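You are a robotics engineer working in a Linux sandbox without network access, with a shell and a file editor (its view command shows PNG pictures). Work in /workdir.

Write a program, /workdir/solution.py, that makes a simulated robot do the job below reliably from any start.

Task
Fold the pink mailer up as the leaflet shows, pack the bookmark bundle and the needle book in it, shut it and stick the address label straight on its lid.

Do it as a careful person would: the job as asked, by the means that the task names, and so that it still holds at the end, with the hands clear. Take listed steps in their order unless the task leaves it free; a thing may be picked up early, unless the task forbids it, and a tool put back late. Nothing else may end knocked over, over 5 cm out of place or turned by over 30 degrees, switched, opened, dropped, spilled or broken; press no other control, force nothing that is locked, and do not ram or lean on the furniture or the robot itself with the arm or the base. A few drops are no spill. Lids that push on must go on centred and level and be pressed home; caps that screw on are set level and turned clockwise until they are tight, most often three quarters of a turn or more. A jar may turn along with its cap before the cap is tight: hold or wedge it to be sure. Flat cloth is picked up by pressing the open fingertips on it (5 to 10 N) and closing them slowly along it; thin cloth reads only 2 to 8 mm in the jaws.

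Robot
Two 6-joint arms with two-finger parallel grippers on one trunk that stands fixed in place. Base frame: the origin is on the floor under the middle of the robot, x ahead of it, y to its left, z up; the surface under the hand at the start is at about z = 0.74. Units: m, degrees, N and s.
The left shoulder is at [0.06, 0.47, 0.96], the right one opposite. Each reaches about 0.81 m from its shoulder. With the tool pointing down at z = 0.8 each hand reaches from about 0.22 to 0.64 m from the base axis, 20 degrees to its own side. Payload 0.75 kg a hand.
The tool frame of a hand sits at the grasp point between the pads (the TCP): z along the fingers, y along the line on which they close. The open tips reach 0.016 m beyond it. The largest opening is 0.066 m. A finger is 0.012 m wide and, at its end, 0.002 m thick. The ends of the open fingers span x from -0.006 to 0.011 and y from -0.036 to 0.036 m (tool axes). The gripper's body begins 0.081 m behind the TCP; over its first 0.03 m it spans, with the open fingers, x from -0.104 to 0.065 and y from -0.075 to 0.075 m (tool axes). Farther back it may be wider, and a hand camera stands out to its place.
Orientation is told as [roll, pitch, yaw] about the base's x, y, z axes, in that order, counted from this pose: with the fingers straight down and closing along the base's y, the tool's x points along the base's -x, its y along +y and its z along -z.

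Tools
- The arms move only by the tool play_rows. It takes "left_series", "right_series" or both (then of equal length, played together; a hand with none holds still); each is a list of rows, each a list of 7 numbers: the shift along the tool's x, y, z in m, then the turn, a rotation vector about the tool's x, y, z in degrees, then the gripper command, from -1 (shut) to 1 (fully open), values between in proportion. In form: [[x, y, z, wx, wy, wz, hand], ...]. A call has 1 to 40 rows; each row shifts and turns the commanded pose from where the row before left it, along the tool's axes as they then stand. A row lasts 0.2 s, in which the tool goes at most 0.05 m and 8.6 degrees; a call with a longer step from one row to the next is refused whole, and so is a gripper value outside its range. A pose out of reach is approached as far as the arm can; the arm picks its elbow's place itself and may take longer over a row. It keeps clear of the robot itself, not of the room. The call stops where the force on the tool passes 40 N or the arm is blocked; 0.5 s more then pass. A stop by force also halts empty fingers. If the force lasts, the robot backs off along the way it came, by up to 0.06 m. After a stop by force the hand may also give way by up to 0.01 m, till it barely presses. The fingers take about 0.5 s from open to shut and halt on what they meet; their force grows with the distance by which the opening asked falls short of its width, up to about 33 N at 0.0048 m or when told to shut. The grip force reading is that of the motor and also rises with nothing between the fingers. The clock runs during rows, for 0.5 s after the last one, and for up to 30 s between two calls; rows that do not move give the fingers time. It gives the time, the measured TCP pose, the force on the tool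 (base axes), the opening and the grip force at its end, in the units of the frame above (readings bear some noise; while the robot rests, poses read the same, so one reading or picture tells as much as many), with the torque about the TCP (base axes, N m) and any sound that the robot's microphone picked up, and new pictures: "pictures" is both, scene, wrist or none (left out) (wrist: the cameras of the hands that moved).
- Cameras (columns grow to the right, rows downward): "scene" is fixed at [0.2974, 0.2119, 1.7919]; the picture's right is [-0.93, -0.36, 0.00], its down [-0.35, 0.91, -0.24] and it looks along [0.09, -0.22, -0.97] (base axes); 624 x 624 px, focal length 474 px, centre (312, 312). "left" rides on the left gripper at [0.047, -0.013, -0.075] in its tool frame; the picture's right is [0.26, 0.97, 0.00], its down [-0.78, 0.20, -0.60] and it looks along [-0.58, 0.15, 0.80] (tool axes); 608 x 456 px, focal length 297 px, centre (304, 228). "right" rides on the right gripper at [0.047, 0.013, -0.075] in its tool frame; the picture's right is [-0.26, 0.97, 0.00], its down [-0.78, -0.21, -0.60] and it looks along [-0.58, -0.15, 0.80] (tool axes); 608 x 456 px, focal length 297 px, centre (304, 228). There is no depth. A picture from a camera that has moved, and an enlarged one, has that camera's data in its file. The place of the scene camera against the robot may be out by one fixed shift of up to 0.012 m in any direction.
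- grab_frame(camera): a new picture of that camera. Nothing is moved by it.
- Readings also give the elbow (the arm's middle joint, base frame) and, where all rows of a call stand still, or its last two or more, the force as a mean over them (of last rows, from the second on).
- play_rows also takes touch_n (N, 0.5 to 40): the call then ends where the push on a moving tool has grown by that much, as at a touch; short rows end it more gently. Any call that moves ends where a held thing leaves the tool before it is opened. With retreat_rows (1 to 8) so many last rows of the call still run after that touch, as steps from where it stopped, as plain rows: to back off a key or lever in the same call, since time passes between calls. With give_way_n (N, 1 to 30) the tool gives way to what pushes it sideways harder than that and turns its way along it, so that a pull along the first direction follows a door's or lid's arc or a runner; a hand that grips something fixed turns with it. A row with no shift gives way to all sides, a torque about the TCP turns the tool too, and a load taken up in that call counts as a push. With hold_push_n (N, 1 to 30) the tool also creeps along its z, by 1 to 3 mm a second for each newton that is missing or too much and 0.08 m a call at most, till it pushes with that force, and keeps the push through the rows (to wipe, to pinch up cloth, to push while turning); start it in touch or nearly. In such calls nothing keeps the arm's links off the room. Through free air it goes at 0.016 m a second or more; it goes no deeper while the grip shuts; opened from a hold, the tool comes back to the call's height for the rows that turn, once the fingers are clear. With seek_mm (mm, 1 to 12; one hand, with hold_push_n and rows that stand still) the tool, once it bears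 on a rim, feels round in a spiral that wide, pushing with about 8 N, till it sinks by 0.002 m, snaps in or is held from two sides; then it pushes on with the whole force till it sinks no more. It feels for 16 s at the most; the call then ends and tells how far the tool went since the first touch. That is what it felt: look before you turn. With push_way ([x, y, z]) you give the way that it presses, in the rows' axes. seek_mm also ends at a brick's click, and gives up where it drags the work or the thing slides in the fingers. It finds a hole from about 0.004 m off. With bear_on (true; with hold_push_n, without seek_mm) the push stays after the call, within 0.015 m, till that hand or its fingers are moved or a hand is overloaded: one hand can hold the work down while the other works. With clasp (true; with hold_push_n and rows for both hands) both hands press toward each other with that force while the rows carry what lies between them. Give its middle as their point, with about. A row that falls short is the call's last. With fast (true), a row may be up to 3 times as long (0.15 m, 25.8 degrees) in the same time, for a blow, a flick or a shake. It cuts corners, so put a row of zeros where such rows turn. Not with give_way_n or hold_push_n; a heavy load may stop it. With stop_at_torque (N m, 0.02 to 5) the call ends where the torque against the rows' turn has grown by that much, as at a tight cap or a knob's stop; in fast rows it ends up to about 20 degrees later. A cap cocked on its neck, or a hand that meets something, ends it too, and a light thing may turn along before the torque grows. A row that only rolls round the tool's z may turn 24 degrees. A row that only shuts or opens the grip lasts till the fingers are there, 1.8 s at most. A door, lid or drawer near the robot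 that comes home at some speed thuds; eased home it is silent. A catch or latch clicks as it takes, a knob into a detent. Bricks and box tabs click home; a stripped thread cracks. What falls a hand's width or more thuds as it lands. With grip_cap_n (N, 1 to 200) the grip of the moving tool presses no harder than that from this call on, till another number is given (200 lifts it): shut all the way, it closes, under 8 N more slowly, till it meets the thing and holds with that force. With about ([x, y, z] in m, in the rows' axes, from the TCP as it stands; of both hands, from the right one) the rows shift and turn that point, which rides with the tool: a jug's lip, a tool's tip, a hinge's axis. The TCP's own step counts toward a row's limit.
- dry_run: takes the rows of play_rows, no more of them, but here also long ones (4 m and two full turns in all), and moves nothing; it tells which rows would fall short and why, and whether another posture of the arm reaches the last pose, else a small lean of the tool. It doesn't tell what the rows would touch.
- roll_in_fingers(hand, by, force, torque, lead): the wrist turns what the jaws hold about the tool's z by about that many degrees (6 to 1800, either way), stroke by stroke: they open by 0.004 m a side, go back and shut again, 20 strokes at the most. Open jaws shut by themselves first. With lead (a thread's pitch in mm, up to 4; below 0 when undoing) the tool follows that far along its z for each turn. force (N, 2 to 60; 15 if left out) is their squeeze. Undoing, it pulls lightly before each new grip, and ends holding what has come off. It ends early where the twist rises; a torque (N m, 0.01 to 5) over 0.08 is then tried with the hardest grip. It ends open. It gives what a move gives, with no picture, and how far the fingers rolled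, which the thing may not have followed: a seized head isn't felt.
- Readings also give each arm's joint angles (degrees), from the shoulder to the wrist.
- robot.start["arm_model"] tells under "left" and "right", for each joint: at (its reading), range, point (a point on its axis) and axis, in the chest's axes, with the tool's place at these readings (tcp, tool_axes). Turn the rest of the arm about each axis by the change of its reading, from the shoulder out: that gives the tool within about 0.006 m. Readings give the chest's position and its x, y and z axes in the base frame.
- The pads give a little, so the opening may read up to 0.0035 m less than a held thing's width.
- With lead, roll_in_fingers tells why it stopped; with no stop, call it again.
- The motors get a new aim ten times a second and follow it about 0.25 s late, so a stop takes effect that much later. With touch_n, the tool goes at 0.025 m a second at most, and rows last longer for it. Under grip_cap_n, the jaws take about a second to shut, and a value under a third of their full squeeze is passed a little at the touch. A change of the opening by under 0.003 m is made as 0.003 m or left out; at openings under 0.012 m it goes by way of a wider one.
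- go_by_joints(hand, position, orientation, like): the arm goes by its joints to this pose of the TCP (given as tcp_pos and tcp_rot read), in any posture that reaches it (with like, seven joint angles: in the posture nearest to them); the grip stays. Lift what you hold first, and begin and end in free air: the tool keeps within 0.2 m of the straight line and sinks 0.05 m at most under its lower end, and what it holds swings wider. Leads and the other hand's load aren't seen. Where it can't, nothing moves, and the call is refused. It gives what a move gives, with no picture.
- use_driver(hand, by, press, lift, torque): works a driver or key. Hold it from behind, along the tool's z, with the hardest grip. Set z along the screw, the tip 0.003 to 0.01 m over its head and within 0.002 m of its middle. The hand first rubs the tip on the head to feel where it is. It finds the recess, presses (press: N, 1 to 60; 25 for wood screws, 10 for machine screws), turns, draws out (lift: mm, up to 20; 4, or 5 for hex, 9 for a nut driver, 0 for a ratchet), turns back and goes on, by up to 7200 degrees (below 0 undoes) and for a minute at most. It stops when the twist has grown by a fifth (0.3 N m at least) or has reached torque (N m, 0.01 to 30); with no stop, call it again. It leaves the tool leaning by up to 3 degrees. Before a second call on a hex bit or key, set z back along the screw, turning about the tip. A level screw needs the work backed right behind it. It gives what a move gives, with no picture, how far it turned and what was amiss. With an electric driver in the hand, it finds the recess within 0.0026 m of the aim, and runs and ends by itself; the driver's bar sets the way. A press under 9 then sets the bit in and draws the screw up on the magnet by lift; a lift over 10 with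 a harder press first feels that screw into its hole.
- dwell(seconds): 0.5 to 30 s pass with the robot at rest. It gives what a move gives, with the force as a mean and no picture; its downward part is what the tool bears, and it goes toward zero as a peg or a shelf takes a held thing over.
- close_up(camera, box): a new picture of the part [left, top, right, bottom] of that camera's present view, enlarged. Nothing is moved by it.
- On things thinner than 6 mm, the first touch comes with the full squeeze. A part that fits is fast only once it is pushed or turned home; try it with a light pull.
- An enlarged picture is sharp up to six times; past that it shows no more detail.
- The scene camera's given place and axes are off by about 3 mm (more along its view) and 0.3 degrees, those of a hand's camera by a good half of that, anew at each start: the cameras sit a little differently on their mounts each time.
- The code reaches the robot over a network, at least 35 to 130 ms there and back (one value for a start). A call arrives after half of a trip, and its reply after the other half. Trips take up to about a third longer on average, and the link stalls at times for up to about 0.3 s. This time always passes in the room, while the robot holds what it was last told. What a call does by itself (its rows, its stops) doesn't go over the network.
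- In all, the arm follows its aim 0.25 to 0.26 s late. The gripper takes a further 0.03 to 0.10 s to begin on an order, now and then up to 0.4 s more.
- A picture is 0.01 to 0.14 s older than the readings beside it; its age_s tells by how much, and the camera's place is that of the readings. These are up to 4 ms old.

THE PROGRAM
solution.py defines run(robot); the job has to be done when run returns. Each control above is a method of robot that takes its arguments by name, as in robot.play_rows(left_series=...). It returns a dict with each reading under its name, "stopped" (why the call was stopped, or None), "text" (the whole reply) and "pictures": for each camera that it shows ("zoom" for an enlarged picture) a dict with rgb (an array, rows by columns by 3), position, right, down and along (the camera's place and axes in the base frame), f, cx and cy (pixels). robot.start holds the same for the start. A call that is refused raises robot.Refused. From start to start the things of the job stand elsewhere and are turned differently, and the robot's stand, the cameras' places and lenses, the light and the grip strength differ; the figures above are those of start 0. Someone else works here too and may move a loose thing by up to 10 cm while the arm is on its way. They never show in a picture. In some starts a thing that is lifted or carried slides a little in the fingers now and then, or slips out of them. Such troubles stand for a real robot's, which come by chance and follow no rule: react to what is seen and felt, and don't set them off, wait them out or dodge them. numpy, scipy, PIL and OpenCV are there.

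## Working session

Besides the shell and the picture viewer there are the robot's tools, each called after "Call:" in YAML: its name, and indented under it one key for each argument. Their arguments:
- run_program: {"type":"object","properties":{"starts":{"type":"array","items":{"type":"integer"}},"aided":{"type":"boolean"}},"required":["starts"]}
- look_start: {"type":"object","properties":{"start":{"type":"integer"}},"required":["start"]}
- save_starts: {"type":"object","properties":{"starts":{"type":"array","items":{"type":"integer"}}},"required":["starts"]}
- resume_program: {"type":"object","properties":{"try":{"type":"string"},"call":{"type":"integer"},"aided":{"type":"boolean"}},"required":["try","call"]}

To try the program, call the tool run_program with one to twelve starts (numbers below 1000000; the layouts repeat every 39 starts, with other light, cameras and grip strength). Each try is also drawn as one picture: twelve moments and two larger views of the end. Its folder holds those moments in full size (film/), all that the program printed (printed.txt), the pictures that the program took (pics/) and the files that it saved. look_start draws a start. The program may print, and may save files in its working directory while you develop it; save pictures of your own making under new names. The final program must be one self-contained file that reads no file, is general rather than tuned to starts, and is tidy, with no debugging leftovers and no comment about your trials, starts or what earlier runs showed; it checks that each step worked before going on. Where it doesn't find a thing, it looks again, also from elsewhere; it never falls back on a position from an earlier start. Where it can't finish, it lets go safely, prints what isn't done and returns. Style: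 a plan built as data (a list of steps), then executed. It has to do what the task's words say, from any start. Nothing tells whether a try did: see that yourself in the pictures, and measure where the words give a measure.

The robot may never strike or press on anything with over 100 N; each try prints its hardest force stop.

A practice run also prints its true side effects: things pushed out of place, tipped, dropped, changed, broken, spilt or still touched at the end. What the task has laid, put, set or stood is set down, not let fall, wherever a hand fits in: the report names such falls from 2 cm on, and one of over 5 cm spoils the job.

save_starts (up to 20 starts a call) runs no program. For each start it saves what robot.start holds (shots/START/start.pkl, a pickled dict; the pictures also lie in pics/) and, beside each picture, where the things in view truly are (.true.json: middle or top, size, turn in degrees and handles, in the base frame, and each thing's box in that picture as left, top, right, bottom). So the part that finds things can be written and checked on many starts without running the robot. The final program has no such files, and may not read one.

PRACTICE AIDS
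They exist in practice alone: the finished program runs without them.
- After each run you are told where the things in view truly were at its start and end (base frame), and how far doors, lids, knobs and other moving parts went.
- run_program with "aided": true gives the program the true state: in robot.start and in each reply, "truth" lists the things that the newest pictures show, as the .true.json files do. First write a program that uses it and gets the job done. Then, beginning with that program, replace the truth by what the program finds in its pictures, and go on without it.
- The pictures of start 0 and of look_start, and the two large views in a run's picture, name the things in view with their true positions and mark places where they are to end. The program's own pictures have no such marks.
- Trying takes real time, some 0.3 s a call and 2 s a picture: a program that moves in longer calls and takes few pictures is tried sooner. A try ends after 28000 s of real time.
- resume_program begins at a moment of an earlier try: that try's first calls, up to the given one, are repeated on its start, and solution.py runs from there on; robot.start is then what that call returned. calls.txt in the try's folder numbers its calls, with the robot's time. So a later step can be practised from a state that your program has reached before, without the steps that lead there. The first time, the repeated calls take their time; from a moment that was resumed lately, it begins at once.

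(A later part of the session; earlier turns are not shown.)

View /workdir/tmp/sheet.png

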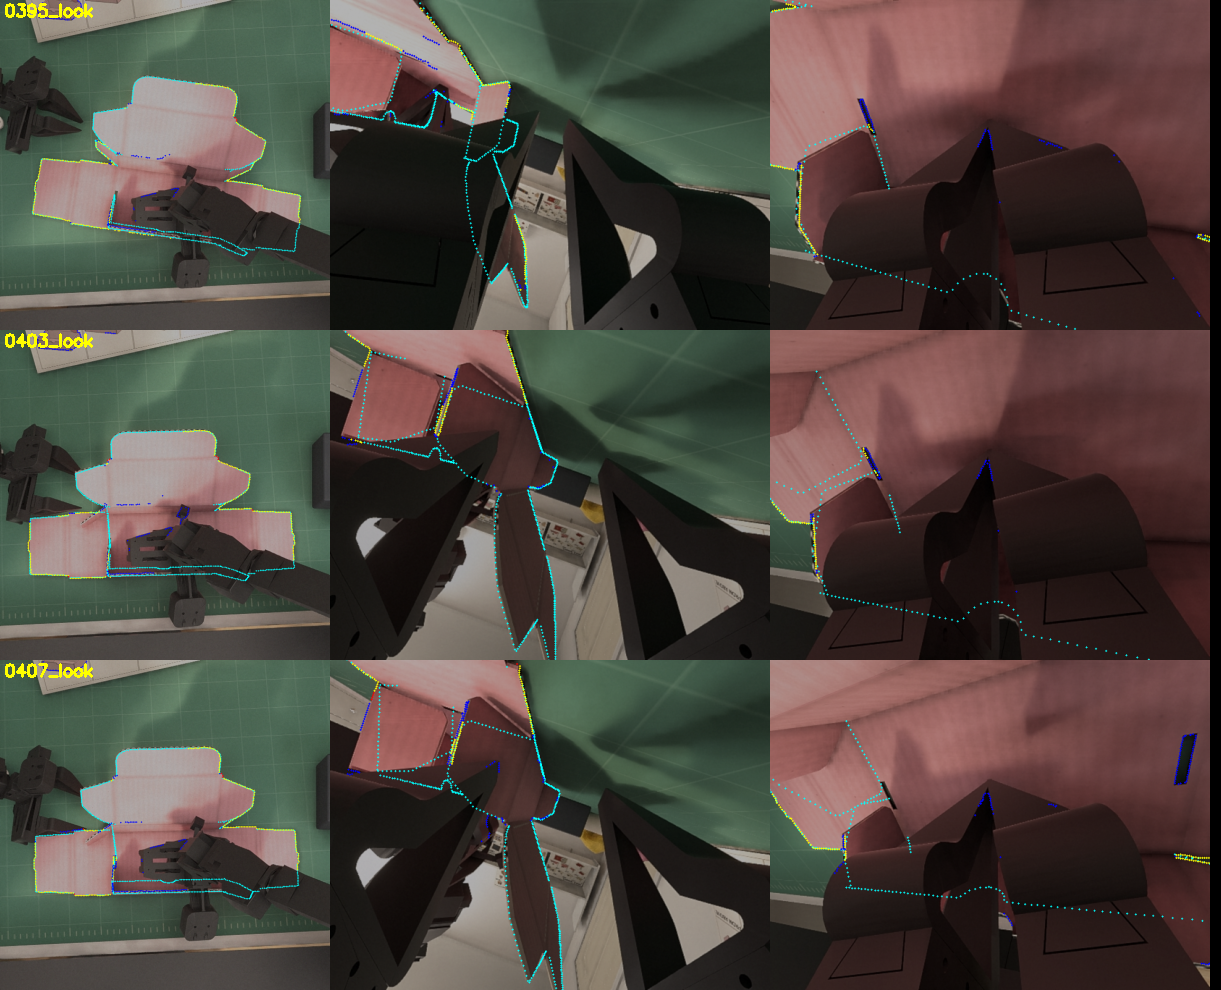

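```bash
cd /workdir; ls; wc -l src/*.py; cat src/g_fold.py
```

```text
build.py
dev
final.py
fk.sh
last.sh
mk.sh
pics
runs
shots
solution.py
src
start0
tmp
tr.sh
   91 src/a_geom.py
  145 src/b_arms.py
   35 src/c_mailer.py
  105 src/d_room.py
  181 src/e_vision.py
   98 src/ee_find.py
  101 src/f_hold.py
  237 src/g_fold.py
  151 src/h_pack.py
   36 src/i_plan.py
 1180 total
## Folding
Edge=namedtuple('Edge','point outward span camera grip angle')
WING_EDGE=Edge((129.1,168),EX,56,EY,6,24)
EAR_EDGE=Edge((134.6,-77),EX,53,EY,6,28)
SIDE_EDGE=Edge((213.3,-22),EX,58,-EY,11,29)
def pry_pose(M,sg,edge,angle,width,side=0):
    """The inner fingertip stands beside a crease; the hand is turned about it by angle and leans sideways by side."""
    out=edge.outward; along=(sind(angle)*out-cosd(angle)*EZ)*cosd(side)+sind(side)*edge.camera
    T=posed(M,sg,np.array([*edge.point,2.6])-edge.span*out,along,cosd(angle)*out+sind(angle)*EZ,edge.camera,-width/2)
    return T@shift(-5.8*np.sign(side),0,0)
def pry_poses(M,sg,edge,side=0):
    down=pry_pose(M,sg,edge,-2,edge.span+8,side); return [up(down,40),down,pry_pose(M,sg,edge,edge.angle,edge.span,side)]
def pry(rig,h,name,edge):
    """Starts a flat flap: one fingertip stands beside its crease, the other takes its cut edge and lifts it."""
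    arm=rig.arm[h]; width=min(66,edge.span+9); side=first_good((0,15,25,35),lambda side:ease(rig,h,pry_poses(rig.mailer,SIDE[h],edge,side))[0])[1]
    def place(angle,width): return pry_pose(rig.mailer,SIDE[h],edge,angle,width,side)
    for roll in(-2,-2.7,-1.3):
        approach(rig,h,pry_poses(rig.mailer,SIDE[h],edge,side),width,name,then=[up(place(roll,width),14)])
        if rig.folds[name]>=6: return
        rig.move(h,up(place(roll,width),6),place(roll,width),Push(2.5*edge.grip+4),speed=20); dev('lag',arm.lag().round(1))
        arm.held_width=edge.span; rig.move(h,To(place(roll,edge.span+1),0),Grip(0,8),grip_cap_n=edge.grip); span=arm.opening; dev('pinch',name,round(span,1))
        if abs(span-edge.span)<7:
            arm.q_wanted=arm.solve(place(roll,span)); rig.folds[name]=edge.angle
            rig.move(h,place(20,span),To(place(edge.angle,span),None,np.maximum(arm.force,-23)),turn=15,wait=2); dev('pried',round(arm.opening,1),angles=name,force=h); rig.folds[name]=4
        arm.held_width=0; rig.move(h,Push(1.5*edge.grip)); rig.move(h,To(arm.goal(),66,.8*arm.force),Push(0),up(arm.goal(),30),grip_cap_n=200); look(rig,name,slack=3)
        if rig.folds[name]>=6: return
    raise Trouble(f'the {name} does not come up')
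Key=namedtuple('Key','angle x radius depth slope swing width')
def wall_pose(M,sg,wall,key):
    """The pad behind a long wall: its tip at x, radius from the crease and depth into the card."""
    out=EY if wall=='back' else -EY; along=-cosd(key.slope)*(cosd(key.swing)*EX+sind(key.swing)*out)-sind(key.slope)*EZ
    return posed(M@folded(wall,{wall:key.angle}),sg,key.x*EX+(51.5+key.radius)*out+key.depth*EZ,along,EZ,out-.3*EX,-key.width/2)
def wall_keys(*rows): return [Key(*row) for row in rows]
def key_at(keys,angle): return Key(angle,*[np.interp(angle,[key.angle for key in keys],column) for column in list(zip(*keys))[1:]])
UNDER_WING=wall_keys((0,135,116,3,42,-12,66),(0,118,116,4.5,42,-12,66))
UNDER_EAR=wall_keys((0,150,26,5,42,-15,66),(1,124,26,4,42,-15,66),(0,105,42,5,44,-15,66))
OVERFOLD={'back':wall_keys((2,68,110,4,36,-10,66),(15,68,100,-3,26,-4,66),(30,72,82,0,12,8,66),(45,72,66,0,4,20,50),(60,72,53,0,0,28,20),(74,72,50,0,0,25,20),(88,72,50,0,-2,25,20),(103,72,50,0,-8,25,24),(119,72,50,0,-16,25,28),(130,72,50,0,-24,20,28),(141,72,50,0,-34,15,28),(150,72,50,0,-44,10,28),(157,72,50,0,-49,5,28),(158,72,50,0,-49,5,28)),
 'front':wall_keys((45,58,52,0,10,22,50),(63,52,52,0,1,30,28),(77,48,52,0,-4,30,28),(91,48,52,0,-8,30,28),(105,48,52,0,-15,30,29),(118,48,52,0,-21,30,30),(131,48,52,0,-27,30,31),(141,48,52,0,-33,30,31),(146,48,52,0,-37,30,31),(146.1,48,52,0,-37,30,31))}
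LIFT_BACK=OVERFOLD['back'][:6]
LIFT_SPOTS=[((10,y,3),tilt,azimuth,roll) for y in(-5,12) for tilt in(35,48,18) for azimuth in(-55,-30,-5,15) for roll in(0,-30,30,-70)]
EAR_SPOT=((30,0,3),20,-25,-120)
OVERFOLD_SPOT={'back':((0,-18,3),38,-75,-90),'front':((72,21,3),45,0,100)}
def crease_moment(wall,angle):
    """What it takes to bend a long wall this far for the first time, in N mm."""
    return 14*min(angle,.45*angle+4.4)+np.interp(angle,[122,138,158],[0,200,500] if wall=='back' else [0,0,300])
def push_wall(rig,h,wall,keys,rest=None,inward=0,across=0):
    """Pushes a long wall through these keys with the force that its crease needs, adding to it where the hand lags."""
    arm=rig.arm[h]; extra=0
    for key in keys:
        R=(rig.mailer@folded(wall,{wall:key.angle}))[:3,:3]; rig.folds[wall]=key.angle
        need=(crease_moment(wall,key.angle) if rest is None else 14*(key.angle-rest))/key.radius
        force=R@[-SIDE[h]*across*need*sind(key.angle)**2,-inward if wall=='back' else inward,need+extra+1e-3]
        rig.move(h,To(wall_pose(rig.mailer,SIDE[h],wall,key),key.width,force),speed=40,turn=15); extra=np.clip(extra+.8*arm.lacking(R[:,2]),-3,7)
        dev('push',key.angle,round(extra,1),force=h)
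def way_behind(keys,angle,ear=0):
    """The keys that bring a finger from the side behind a long wall and its ear, which stand at these angles."""
    key=key_at(keys,angle-2)._replace(width=50); high=key._replace(depth=min(0,47*sind(ear))-8,slope=key.slope+6,swing=max(key.swing,32))
    return [high._replace(x=150),high._replace(x=115),key._replace(depth=-5)]
def reach_behind(rig,h,wall,keys):
    """Brings a finger behind a wall that stands partly raised; returns the keys that are still to go."""
    def way(): return way_behind(keys,rig.folds[wall],rig.folds[LETTER[h]+wall+' ear'])
    approach(rig,h,[wall_pose(rig.mailer,SIDE[h],wall,key) for key in way()+keys[-3:]],50,wall)
    rig.move(h,*[wall_pose(rig.mailer,SIDE[h],wall,key) for key in way()])
    return [key for key in keys if key.angle>rig.folds[wall]+2]
def leave_wall(rig,h,wall,keys,angles,rest,ear):
    """Lets a long wall spring back through these angles, and takes the hand away from it."""
    push_wall(rig,h,wall,[key._replace(width=max(key.width,38)) for key in(key_at(keys,angle) for angle in angles)],rest); rig.folds.update({wall:rest-3,'L '+wall+' ear':ear,'R '+wall+' ear':ear})
    look(rig,slack=3); way=way_behind(keys,rest-3,ear); way[-1]=way[-1]._replace(depth=way[0].depth)
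    rig.move(h,*[To(wall_pose(rig.mailer,SIDE[h],wall,key),46,(0,0,0)) for key in way[::-1]])
def overfold(rig,h,wall):
    """Bends a long wall far past upright and keeps it there a while, so that it springs back to upright."""
    keys=reach_behind(rig,h,wall,OVERFOLD[wall]); how=dict(inward=3.5,across=.6*(wall=='front'))
    if wall=='back': push_wall(rig,h,wall,keys,**how); rig.folds['lid']=-30
    else:
        for low,high,ears in((0,120,20),(120,135,0),(135,144,-15),(144,180,-30)):
            push_wall(rig,h,wall,[key for key in keys if low<key.angle<=high],**how); rig.folds.update({ear:min(ears,rig.folds[ear]) for ear in('L front ear','R front ear')}); look(rig,slack=3)
    dev('overfolded',angles=wall); rig.call('dwell',seconds=30); dev('held',angles=wall)
    leave_wall(rig,h,wall,OVERFOLD[wall],(125,91),88,-22)
def ear_pinch(M,sg,wall_angle,ear_angle,swing,width=THICK):
    """The pads lie on the faces of a front ear, close to its crease."""
    ear='LR'[sg>0]+' front ear'; frame=M@folded(ear,{'front':wall_angle,ear:ear_angle})
    return posed(frame,sg,np.array([102,-93.5,0]),-cosd(swing)*EX+sind(swing)*EY,EZ,-EY,-width/2)
LIFT_FRONT=[(0,47,-15),(10,46,-12),(25,42,-3),(45,30,12),(70,18,24),(92,12,28)]
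def lift_poses(M,h): return [wall_pose(M,SIDE[h],'back',key) for key in UNDER_WING+LIFT_BACK+way_behind(LIFT_BACK,33)[:1]]
def lift_work(h):
    M=np.eye(4); return [(h,pry_poses(M,SIDE[h],WING_EDGE,22)),(h,lift_poses(M,h)),(OTHER[h],[stand(M,-SIDE[h],*LIFT_SPOTS[0])])]
def raise_back(rig):
    """Starts the back wall by way of a lid wing."""
    look(rig,'back','lid'); h=handier(rig,lift_work); holder=OTHER[h]; wing=LETTER[h]+'wing'; make_room(rig,lift_work(h)); park(rig,holder)
    spot=best_spot(rig,holder,LIFT_SPOTS,{'back':72})
    if rig.folds['back']<8:
        pry(rig,h,wing,WING_EDGE); poses=lift_poses(rig.mailer,h); travel(rig,h,up(poses[0],60),ease(rig,h,poses)[1]); hold_floor(rig,holder,spot,20); look(rig)
        rig.move(h,up(lift_poses(rig.mailer,h)[0],6),free=True); rig.settle(h); keys=UNDER_WING+LIFT_BACK
    else:
        hold_floor(rig,holder,spot,20); keys=reach_behind(rig,h,'back',LIFT_BACK)
    push_wall(rig,h,'back',keys); dev('lifted',angles=('back','lid')); rig.folds[wing]=10; leave_wall(rig,h,'back',LIFT_BACK,(56,40),36,0)
def back_work(h):
    M=np.eye(4); sg=SIDE[h]; keys=OVERFOLD['back']; keys=way_behind(keys,33)+keys[3:6]+keys[7:-1:2]+way_behind(keys,85,-22)[::-2]
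    return [(h,[wall_pose(M,sg,'back',key) for key in keys]),(OTHER[h],[stand(M,-sg,*OVERFOLD_SPOT['back'])]),*front_work()]
def front_work():
    M=np.eye(4); work=[('left',pry_poses(M,-1,EAR_EDGE)),('left',[wall_pose(M,-1,'front',UNDER_EAR[0])]+[ear_pinch(M,-1,*key) for key in LIFT_FRONT]),('left',[wall_pose(M,-1,'front',key) for key in way_behind(OVERFOLD['front'],43)[:1]+OVERFOLD['front'][:-1:3]])]
    return work+[('right',[stand(M,1,*spot)]) for spot in(EAR_SPOT,OVERFOLD_SPOT['front'])]
def stand_back(rig):
    look(rig,'back','lid'); h=handier(rig,back_work); pin(rig,OTHER[h],OVERFOLD_SPOT['back'],back_work(h),27); overfold(rig,h,'back')
def raise_front(rig):
    """Starts the front wall by its left ear."""
    h='left'; ear='L front ear'; make_room(rig,front_work()); park(rig,'right'); look(rig,'front')
    if rig.folds['front']<7: pry(rig,h,ear,EAR_EDGE)
    keys=[key._replace(angle=max(key.angle,rig.folds['front']-3)) for key in UNDER_EAR]; lift=[key for key in LIFT_FRONT if key[0]>keys[0].angle+3]; start=(keys[0].angle,*LIFT_FRONT[0][1:])
    poses=[wall_pose(rig.mailer,-1,'front',key) for key in keys]+[ear_pinch(rig.mailer,-1,*key) for key in lift]
    travel(rig,h,shift(0,30,60)@poses[0],ease(rig,h,poses)[1],66); hold_floor(rig,'right',EAR_SPOT); look(rig)
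    rig.move(h,up(wall_pose(rig.mailer,-1,'front',keys[0]),4),free=True); rig.settle(h)
    rig.folds[ear]=47; rig.move(h,*[wall_pose(rig.mailer,-1,'front',key) for key in keys],ear_pinch(rig.mailer,-1,*start,66),To(ear_pinch(rig.mailer,-1,*start,4),4),speed=40); pinch(rig,h,THICK,'front ear')
    for key in lift:
        rig.folds.update({'front':key[0],ear:key[1]}); normal=(rig.mailer@folded('front',rig.folds))[:3,2]
        rig.move(h,To(ear_pinch(rig.mailer,-1,*key),None,normal*crease_moment('front',key[0])/42),speed=40,turn=15); dev('lift',key[0],round(rig.arm[h].opening,1),angles='front',force=h)
    rig.folds.update({'front':45,ear:20}); T=ear_pinch(rig.mailer,-1,45,22,16); rig.move(h,To(T,None,(0,0,0))); unpinch(rig,h,26,back(T,55))
def stand_front(rig):
    hold_floor(rig,'right',OVERFOLD_SPOT['front'],26); overfold(rig,'left','front')
def wall_is_raised(rig,wall):
    look(rig,wall,'lid',slack=3); return rig.folds[wall]>=(24 if wall=='back' else 33)
def wall_stands(rig,wall):
    look(rig,wall,'lid',slack=3); return rig.folds[wall]>=79
# The fingers pass astride a long wall: x of the tips, how far the inner pad is before the card, the opening.
EAR_WAY=[(155,-32,14),(116,-32,14),(120,6,26),(110,26,34),(92,32,38),(76,31,37),(72,34,30),(65,28,24),(61,17,13)]
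EAR_WAY_OUT=[(72,40,36),(80,46,43),(92,50,50),(110,46,50),(140,40,50)]
def ear_way(M,sg,wall,angle,keys):
    """The hand sinks a little as it goes in, to pass under the lid's wing."""
    def key(x,gap,width): sunk=np.interp(x,[68,92],[3.5,0]); return Key(angle,x,28-sunk,gap-width,0,32-sunk,width)
    return [To(wall_pose(M,sg,wall,key(*row)),row[2]) for row in keys]
def fold_ear(rig,h,wall):
    """Sweeps an ear in with the inner finger and squeezes it toward its wall, so that it springs back to square.

    The outer finger meanwhile rights a wall that has sagged, since its ear would stand too high for the side.
    """
    ear=LETTER[h]+wall+' ear'; look(rig,'front','back',ear); steady(rig,h,*side_work(rig,h,'ears'),spot=FAR_SPOT)
    def way(keys): return ear_way(rig.mailer,SIDE[h],wall,rig.folds[wall],keys)
    def way_behind_ear(): gap=min(-24,47*sind(rig.folds[ear])-14); return [(x,gap,width) for x,_,width in EAR_WAY[:2]]
    approach(rig,h,way(way_behind_ear()+EAR_WAY[2:]),14,wall,ear)
    for keys,angle,speed in((way_behind_ear()+EAR_WAY[2:6],100,50),(EAR_WAY[6:8],135,30)): rig.folds[ear]=angle; rig.move(h,*way(keys),speed=speed)
    rig.folds.update({ear:160,wall:np.interp(rig.folds[wall],[80,88],[98,88])}); rig.move(h,*way(EAR_WAY[8:]),speed=15); rig.call('dwell',seconds=6)
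    dev('squeezed',round(rig.arm[h].opening,1),angles=(ear,wall),force=h); rig.folds.update({ear:94,wall:88}); rig.move(h,*way(EAR_WAY_OUT),speed=40)
def ear_is_in(rig,h,wall):
    ear=LETTER[h]+wall+' ear'; look(rig,ear,wall); return rig.folds[ear]>80 and rig.folds[wall]>82.5
def side_pose(M,sg,x,z,slope,camera,offset):
    """The fingers point in across a side of the blank and down by slope; the tip of one pad is at x, z."""
    return posed(M,sg,np.array([x,-3*(camera[1]<0),z]),-cosd(slope)*EX-sind(slope)*EZ,sind(slope)*EX-cosd(slope)*EZ,camera,offset)
def hook_way(M,sg,keys): return [side_pose(M,sg,x,z,slope,EY,33) for x,z,slope in keys]
def roll_way(M,sg,keys): return [To(side_pose(M,sg,x,z,slope,-EY,-width/2),width) for x,z,slope,width in keys]
HOOK=[(223,34,57),(223,4,57),(204,4,55),(189,14,46),(177,38,35),(151,69,28),(122,87,28),(92,92,28)]
UNHOOK=[(130,83,28),(165,60,30),(215,62,34),(215,110,60)]
ROLL_UP=[(205,68,84,66),(170,76,80,66),(135,90,74,66),(100,88,72,66),(80,84,72,66)]
ROLL_IN=[(67,72,72,62),(61,56,72,52),(53,44,76,54),(62,39,84,42),(70,36,94,33),(73,34,101,29)]
ROLL_AGAIN=[(97,100,72,44),(97,59,72,44),(81,60,72,44),(68,63,72,44),(70,61,74,25),(69,53,76,26),(63,45,79,32),(57,36,85,38),(63,33,93,33),(71,33,100,26)]
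ROLL_SHUT=[(76,35,100,24),(80,36,94,16),(83,36,89,10),(83,39,86,10)]
ROLL_DOWN=[(83,36,88,10),(83,30,92,10),(83,26,96,10),(83,25,99,10),(83,24,100,10),(83,22,100,10),(83,20,100,10)]
DOWN_GRIPS=(24,24,24,24,20,17,14)
ROLL_OFF=[(83,30,92,10),(84,100,90,10)]
PRESS=[(85.5,102,90,0),(85.5,69,90,0),(85.5,62,90,0)]
def is_curled(rig,h): return rig.folds[LETTER[h]+'top']+rig.folds[LETTER[h]+'inner']>85
def side_work(rig,h,stage):
    """The runs of poses for a stage of the work on one side; the left side is done in one place."""
    M=np.eye(4); sg=SIDE[h]; roll=ROLL_AGAIN[::3] if is_curled(rig,h) else ROLL_UP[::2]+ROLL_IN[2::3]
    stages={'ears':[[to.pose for to in ear_way(M,sg,wall,min(87,rig.folds[wall]),[(155,-42,14),(116,-42,14),*EAR_WAY[2::2]])] for wall in('front','back')],'pry':[pry_poses(M,sg,SIDE_EDGE)],
            'hook':[hook_way(M,sg,HOOK[1::2]+UNHOOK[-2:])],'roll':[[to.pose for to in roll_way(M,sg,roll+ROLL_DOWN[-1:])]]}
    return stages[stage] if h=='right' else sum(stages.values(),[])
def raise_side(rig,h):
    """Gets a finger under a side of the blank and breaks the crease of its outer wall."""
    side=LETTER[h]; sg=SIDE[h]
    steady(rig,h,*side_work(rig,h,'pry')); pry(rig,h,side+'inner',SIDE_EDGE); steady(rig,h,*side_work(rig,h,'hook'))
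    way=hook_way(rig.mailer,sg,HOOK); approach(rig,h,way,66,then=[up(way[1],10)])
    way=hook_way(rig.mailer,sg,HOOK); rig.folds.update({side+'outer':84,side+'top':6,side+'inner':16}); rig.move(h,up(way[1],3),*way[1:],speed=50); dev('hooked',angles=side+'outer',force=h)
    rig.folds.update({side+'outer':44,side+'top':4,side+'inner':14}); rig.move(h,*hook_way(rig.mailer,sg,UNHOOK),speed=80)
def side_is_raised(rig,h):
    side=LETTER[h]; look(rig,side+'outer',side+'inner'); return at(folded(side+'inner',rig.folds),(213*SIDE[h],0,0))[2]>76
def roll_side(rig,h):
    """Rolls a side over the ears, squeezes the double wall shut and slides down it till its tab clicks home."""
    side=LETTER[h]; arm=rig.arm[h]; steady(rig,h,*side_work(rig,h,'roll'))
    rise,roll=(ROLL_AGAIN[:2],ROLL_AGAIN[2:]) if is_curled(rig,h) else (ROLL_UP,ROLL_IN)
    def way(keys): return roll_way(rig.mailer,SIDE[h],keys)
    approach(rig,h,way(rise+roll+ROLL_DOWN),rise[0][3]); rig.clicked=False; rig.folds[side+'outer']=90; rig.move(h,*way(rise),speed=50)
    rig.folds.update({side+'top':90,side+'inner':45,side+'front ear':90,side+'back ear':90})
    for to in way(roll): rig.move(h,to,speed=30,turn=20); dev('roll',angles=(side+'outer',side+'top',side+'inner'),force=h)
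    rig.folds[side+'inner']=90
    for to in way(ROLL_SHUT):
        rig.move(h,To(to.pose,0),Grip(0),speed=10,turn=10,grip_cap_n=24); dev('shut',round(arm.opening,1),angles=(side+'outer',side+'top',side+'inner'),force=h)
        if arm.opening<10.5: break
    for to,grip in zip(way(ROLL_DOWN),DOWN_GRIPS):
        if rig.clicked or not 7<arm.opening<13: break
        rig.move(h,to.pose,speed=15,wait=1,grip_cap_n=grip); dev('down',round(arm.opening,1),rig.clicked,angles=(side+'outer',side+'top',side+'inner'),force=h)
    rig.move(h,way(ROLL_OFF)[0].pose,speed=30); unpinch(rig,h,28,way(ROLL_OFF)[1].pose)
def side_stands(rig,h):
    """Whether the tab holds a rolled side upright; if the side has sprung back, this sees how it lies now."""
    names=[LETTER[h]+name for name in('outer','top','inner')]; look(rig,*names,slack=2,otherwise=dict(zip(names,(52,54,62)))); stands=rig.folds[names[0]]>82
    if stands: rig.folds.update(dict.fromkeys(names,90))
    return stands
def lock_side(rig,h):
    """Rolls a side in; then presses on top of it, which seats its tab and squares the long walls."""
    def way(): return [to.pose for to in roll_way(rig.mailer,SIDE[h],PRESS)]
    if rig.folds[LETTER[h]+'outer']<90:
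        roll_side(rig,h)
        if not side_stands(rig,h): raise Trouble(f'the {h} side has sprung back')
    approach(rig,h,way(),0); above,over,on_top=way(); rig.move(h,over,speed=40); rig.move(h,on_top,Push(30),Grip(0,2),Push(0),over,speed=15); rig.move(h,above); rig.locked.add(h)
    dev('pressed',rig.clicked,angles=[LETTER[h]+x for x in('outer','top','inner')])
def side_is_locked(rig,h): return side_stands(rig,h) and h in rig.locked
def turn_flap(rig,h,name,grip,angle,rest,seconds):
    """Pinches a flap of the lid and turns it by angle; grip gives the hand's pose for each angle of the flap."""
    start=rig.folds[name]; turns=np.linspace(start,angle,5)[1:]
    approach(rig,h,[back(grip(start),55),*map(grip,[start,*turns])],50,'lid',name); start=rig.folds[name]
    rig.move(h,back(grip(start),45),grip(start)); pinch(rig,h,THICK,name)
    for rig.folds[name] in turns: rig.move(h,grip(rig.folds[name]),turn=20)
    rig.call('dwell',seconds=seconds); dev('turned',angles=name); rig.folds[name]=rest
    rig.move(h,grip((angle+rest)/2),grip(rest+2)); unpinch(rig,h,30,back(grip(rest+2),58))
def tuck_pose(M,folds,angle): return posed(M@folded('tuck',dict(folds,tuck=angle)),1,np.array([52,233.9,THICK/2]),-cosd(25)*EX-sind(25)*EY,EZ,EY)
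def fold_tuck(rig):
    look(rig,'lid','tuck'); poses=[tuck_pose(np.eye(4),rig.folds,angle) for angle in(0,60,120)]; steady(rig,'right',[back(poses[0],55),*poses])
    turn_flap(rig,'right','tuck',lambda angle:tuck_pose(rig.mailer,rig.folds,angle),120,66,10)
def tuck_is_bent(rig):
    look(rig,'lid','tuck'); return rig.folds['tuck']>55
def wing_pose(M,sg,folds,angle):
    wing='LR'[sg>0]+' wing'; return posed(M@folded(wing,{**folds,wing:angle}),sg,np.array([99.5,160,THICK/2]),-sind(55)*EX-cosd(55)*EY,EZ,EY)
def lid_way(M,sg,folds,keys):
    """Both pads lie along the lid: x of their tips, how far the front one is before the card, the opening, the push."""
    frame=M@folded('lid',folds)
    return [To(posed(frame,sg,np.array([x,160.5,gap-width]),-cosd(35)*EX-sind(35)*EY,EZ,EY-.3*EX,-width/2),width,-sg*push*M[:3,0]) for x,gap,width,push in keys]
WING_WAY=[(140,28,40,0),(106,28,40,0),(94,36,48,3),(79,38,48,7),(65,35,41,8),(55,28,30,5),(48,18,17,0),(47,15,14,0)]
WING_WAY_OUT=[(56,36,40,0),(70,48,54,0),(84,54,62,0),(102,54,62,0),(140,46,62,0)]
def fold_wing(rig,h):
    """Turns a wing of the lid in, then squeezes it toward the lid, so that it springs back to a little past square."""
    wing=LETTER[h]+'wing'; sg=SIDE[h]; look(rig,'lid',wing); turns=[wing_pose(np.eye(4),sg,rig.folds,angle) for angle in(0,55,108)]
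    steady(rig,h,[back(turns[0],55),*turns],[to.pose for to in lid_way(np.eye(4),sg,rig.folds,WING_WAY[::3])])
    if rig.folds[wing]<45: turn_flap(rig,h,wing,lambda angle:wing_pose(rig.mailer,sg,rig.folds,angle),108,55,3)
    approach(rig,h,lid_way(rig.mailer,sg,rig.folds,WING_WAY),40,'lid')
    for to,rig.folds[wing] in zip(lid_way(rig.mailer,sg,rig.folds,WING_WAY),(55,55,70,90,110,130,150,156)): rig.move(h,to,speed=30)
    rig.call('dwell',seconds=5); dev('squeezed',angles=wing); rig.folds[wing]=96; rig.move(h,*lid_way(rig.mailer,sg,rig.folds,WING_WAY_OUT),speed=40)
def wing_is_in(rig,h):
    wing=LETTER[h]+'wing'; look(rig,'lid',wing); return rig.folds[wing]>88
```

```bash
cd /workdir; cat src/ee_find.py; cat src/i_plan.py
```

```text
## Finding things
Item=namedtuple('Item','size floor')
ITEMS={'bookmark bundle':Item((132,46,16),3),'needle book':Item((76,52,16),19)}
TRAY_FLOOR=TABLE+5
FEEDER_TOP=TABLE+75.3
WORK_AREA=on_table(350,30,-90)
def peer(rig,h,frame,distance=230):
    """A view from above of the place at frame, for which this free hand is taken there."""
    other=rig.arm[OTHER[h]]; busy=cKDTree(np.vstack([arm_points(other.h,other.q+other.offset,other.opening),at(rig.mailer,card_points(rig.folds))])); above=shift(*frame[:3,3])@Rz(-90)
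    poses=[stand(above,SIDE[h],(0,0,0),tilt,azimuth,roll)@shift(0,0,-distance)@Ry(30)@shift(-45,0,91) for tilt in(20,35,5) for azimuth in(0,-60,60,-120) for roll in(0,90,-90,180)]
    rating,T=first_good(poses,lambda T:ease(rig,h,[T],busy)[0],24); dev('peer',h,round(rating))
    if rating<5: raise Trouble(f'the {h} hand has no room to look from')
    let_go(rig,h); travel(rig,h,T,ease(rig,h,[T])[1],66); rig.settle(h)
    return view_from(rig,h)
def is_sure(fit,names):
    doubt=dict(zip(['tilt','x','y','yaw',*NAMED[1:]],np.sqrt(np.diag(fit.covariance))))
    return is_clean(fit) and max(doubt['x'],doubt['y'],2*doubt['yaw'],*[doubt[name]/2.5 for name in names])<2
def look(rig,*names,slack=1,otherwise=None):
    """Sees how the mailer lies and how the named creases stand. It is trouble if it is far from where it should be.

    otherwise gives the angles that the creases would have if the last move had failed.
    """
    expected=rig.mailer; pivot=sum(90*SIDE[h] for h in HANDS if rig.arm[h].holds=='wall'); guesses=[rig.folds]+([{**rig.folds,**otherwise}] if otherwise else [])
    def see(M): return max((see_mailer(views,M,folds,names,slack,pivot) for folds in guesses),key=worth)
    hands=[h for h in HANDS if not rig.arm[h].carries]; views=take_views(rig,at(expected,card_points(rig.folds)),hands); fit=see(expected)
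    for h in HANDS:
        if not is_sure(fit,names) and is_parked(rig,h):
            dev('unsure',round(fit.explained),round(fit.stray)); views.append(peer(rig,h,fit.mailer,320)); park(rig,h); fit=see(fit.mailer)
    if fit.explained<60: raise Trouble('the mailer is not to be seen')
    doubts=zip(NAMED[1:],np.sqrt(np.diag(fit.covariance))[4:]); loose=loose_creases(rig.folds); rig.mailer=on_table(*fit.mailer[:2,3],yaw_of(fit.mailer))
    rig.folds.update({name:fit.folds[name] for name,doubt in doubts if name in names or doubt<2 and name in loose})
    for h,view,camera in zip(hands,views[1:],fit.cameras[1:]):
        if is_clean(fit) and not rig.arm[h].force.any(): rig.arm[h].correct(camera@inv(view.T))
    length,angle=apart(expected,rig.mailer)
    if length>15*slack or angle>8*slack: raise Trouble('the mailer has moved')
def find(rig,name,h,plane,extent,turn=90):
    """Searches a plane for a thing, from where the cameras are and then from above several places."""
    views=take_views(rig,around(plane,extent),[h])
    for place in(None,*around(plane,extent/3)):
        if place is not None: views=[*views[:2],peer(rig,h,shift(*place),330)]
        T,seen=search_thing(views,name,plane,extent,turn); dev('find',name,round(seen,2))
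        if seen>.45: return T
    raise Trouble(f'the {name} is not to be seen')
Sighting=namedtuple('Sighting','q mounted camera weight')
SURVEY_POSES=[((130,20,120),10,0,0),((110,-30,110),35,25,10),((120,60,130),25,10,70),((140,0,100),20,20,-35)]
def sight_blank(rig):
    """For each hand, where the flat blank shows its camera to be in several postures."""
    M=rig.mailer; middle=on_table(np.clip(M[0,3],320,380),M[1,3],-90); sightings={h:[] for h in HANDS}
    for point,roll,pitch,yaw in SURVEY_POSES:
        poses={h:pose(at(middle,np.multiply(point,(sg,1,1))),(Rx(sg*roll)@Ry(pitch)@Rz(sg*yaw))[:3,:3]@DOWN) for h,sg in SIDE.items()}
        rig.play({h:arm.plan([Grip(66,1),Swing(arm.solve(poses[h],bend=1))],60,25) for h,arm in rig.arm.items()},wait=3,free=True)
        for h,arm in rig.arm.items():
            view=view_from(rig,h); fit=fit_camera(view,M,rig.folds,(12,4),30); dev('sight',h,round(fit.explained),round(fit.stray))
            weight=np.linalg.cholesky(np.linalg.inv(fit.covariance[-6:,-6:]+np.diag(np.repeat([.5,.09],3))**2)).T
            if is_clean(fit) and fit.explained>250: sightings[h].append(Sighting(arm.q,inv(fk(h,arm.q+arm.offset))@view.T@inv(arm.mount),fit.cameras[0],weight))
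    if min(map(len,sightings.values()))<3: raise Trouble('a hand did not get enough views of the blank')
    return sightings
def fit_camera(view,M,folds,doubt,start):
    view.doubt=np.repeat(doubt,3); return fit_mailer([view],M,folds,np.full(len(NAMED)+2,.01),start)
def calibrate(rig,sightings):
    """Finds how far the joints' readings and the cameras' mounts are off, together with the true place of the blank."""
    doubt=np.r_[np.tile([.4,.4,.5,1,1,4,1.5,1.5,1.5,.17,.17,.17],2),12,12,2]; seen_at=rig.mailer
    def blank(x): return seen_at@shift(*x[24:26],0)@Rz(x[26])
    def misses(x):
        for h,own in zip(HANDS,x[:24].reshape(2,12)):
            for q,mounted,camera,weight in sightings[h]:
                T=seen_at@inv(blank(x))@fk(h,q+own[:6])@mounted@twist(own[6:]); yield from weight@np.r_[T[:3,3]-camera[:3,3],rotvec(T[:3,:3]@camera[:3,:3].T)]
    best=least_squares(lambda x:np.r_[list(misses(x)),x/doubt],np.zeros(27),x_scale=doubt); dev('calibrated',round(best.cost),best.x[[5,17,24,25,26]].round(1))
    if best.cost>150: raise Trouble('the views of the blank do not agree')
    for arm,own in zip(rig.arm.values(),best.x[:24].reshape(2,12)): arm.offset=arm.usual_offset=own[:6]; arm.mount=twist(own[6:])
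    rig.mailer=blank(best.x)
def find_blank(rig,views):
    fit=fit_mailer(views,search_mailer(views,WORK_AREA,rig.folds,240,56),rig.folds,[20,20,10]+[.01]*(len(NAMED)-1),20); dev('blank',round(fit.explained),round(fit.stray))
    if fit.explained>300: return fit.mailer
def survey(rig):
    """Finds the blank, calibrates the arms and the cameras by it, and finds the feeder and the tray."""
    scenes=take_views(rig,around(WORK_AREA,300),()); stand_clear(rig); scenes+=take_views(rig,around(WORK_AREA,300),()); blank=find_blank(rig,scenes)
    if blank is None: blank=find_blank(rig,[peer(rig,'left',WORK_AREA,380)]); park(rig,'left')
    if blank is None: raise Trouble('the blank is not to be seen')
    rig.mailer=blank; calibrate(rig,sight_blank(rig)); stand_clear(rig)
    rig.scene_pose=max((fit_camera(view,rig.mailer,rig.folds,(8,.4),25) for view in scenes),key=worth).cameras[0]
    tray=find(rig,'tray','left',shift(400,360,TABLE+13),200); rig.things['tray']=(up(tray,-3),np.array([85,115,11])); find_label(rig)
    rig.far_end=max(575,at(rig.mailer,card_points(rig.folds))[:,0].max()+10)
def is_surveyed(rig):
    """The calibration holds only if the blank has stayed where it was."""
    before=rig.mailer; look(rig,slack=.5); return len(rig.things)==2 and apart(before,rig.mailer)[0]<4
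def find_label(rig):
    label=find(rig,'feeder','right',shift(400,-330,FEEDER_TOP)@Rz(-90),220,70); rig.things['feeder']=(label@shift(0,36,-37),np.array([60,71,38]))
    return label
def find_item(rig,name):
    """The pose of a thing's top, which is a little lower if it is not in the tray."""
    top=find(rig,name,'left',shift(400,300,TRAY_FLOOR+ITEMS[name].size[2]),280); in_tray=box_room(rig.things['tray'],top[None,:3,3])<5
    return top if in_tray else up(top,TABLE-TRAY_FLOOR)
def look_again(rig,h,name,T,enough=.35):
    """Where a thing is now that the hand is about to take."""
    now,seen=search_thing([view_from(rig,h)],name,T,32,20); length,angle=apart(T,now); dev('again',name,round(seen,2),round(length),round(angle))
    if seen<enough or length>25 or angle>15: raise Trouble(f'the {name} has moved')
    return now
## The job
Step=namedtuple('Step','name do check arguments',defaults=((),))
def side_steps(h):
    return [Step(f'fold the {h} front ear in',fold_ear,ear_is_in,(h,'front')),Step(f'fold the {h} back ear in',fold_ear,ear_is_in,(h,'back')),
            Step(f'raise the {h} side',raise_side,side_is_raised,(h,)),Step(f'roll the {h} side in and lock it',lock_side,side_is_locked,(h,))]
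PLAN=[Step('find the things',survey,is_surveyed),Step('raise the back wall',raise_back,lambda rig:wall_is_raised(rig,'back')),Step('stand the back wall up',stand_back,lambda rig:wall_stands(rig,'back')),
 Step('raise the front wall',raise_front,lambda rig:wall_is_raised(rig,'front')),Step('stand the front wall up',stand_front,lambda rig:wall_stands(rig,'front')),
 *side_steps('left'),*side_steps('right'),Step('bend the tuck flap',fold_tuck,tuck_is_bent),
 Step('fold the right wing in',fold_wing,wing_is_in,('right',)),Step('fold the left wing in',fold_wing,wing_is_in,('left',)),Step('set the mailer out for packing',set_out,is_set_out),
 Step('pack the bookmark bundle',pack,is_packed,('bookmark bundle',)),Step('pack the needle book',pack,is_packed,('needle book',)),Step('shut the lid',shut,is_shut),
 Step('peel the label off its feeder',peel_label,label_is_held),Step('lay the label on the lid',lay_label,label_is_laid),Step('let go of the label',leave_label,label_is_on),Step('rub the label down',rub_label,label_is_on),Step('take the hands away',stand_clear,is_clear)]
TRIES=6
def attempt(rig,action,*arguments):
    """What the action returns; if it runs into trouble, the hands draw back and that is None."""
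    try: return action(rig,*arguments)
    except Trouble as trouble:
        print(f'Trouble: {trouble}.'); dev('TROUBLE',trouble); withdraw(rig)
def carry_out(rig,step):
    """Repeats a step till its check finds it done."""
    for _ in range(TRIES):
        attempt(rig,step.do,*step.arguments)
        if attempt(rig,step.check,*step.arguments): return True
        dev('NOT DONE',step.name)
    return False
def give_up(rig):
    """Sets down what the hands hold and takes them away."""
    withdraw(rig)
    if rig.arm['right'].carries: attempt(rig,leave_label)
    attempt(rig,stand_clear)
def run(robot):
    rig=Rig(robot)
    for number,step in enumerate(PLAN):
        if not carry_out(rig,step):
            give_up(rig); print('Not done: '+'; '.join(later.name for later in PLAN[number:-1])+'.')
            return
        print(f'Done: {step.name}.')
```

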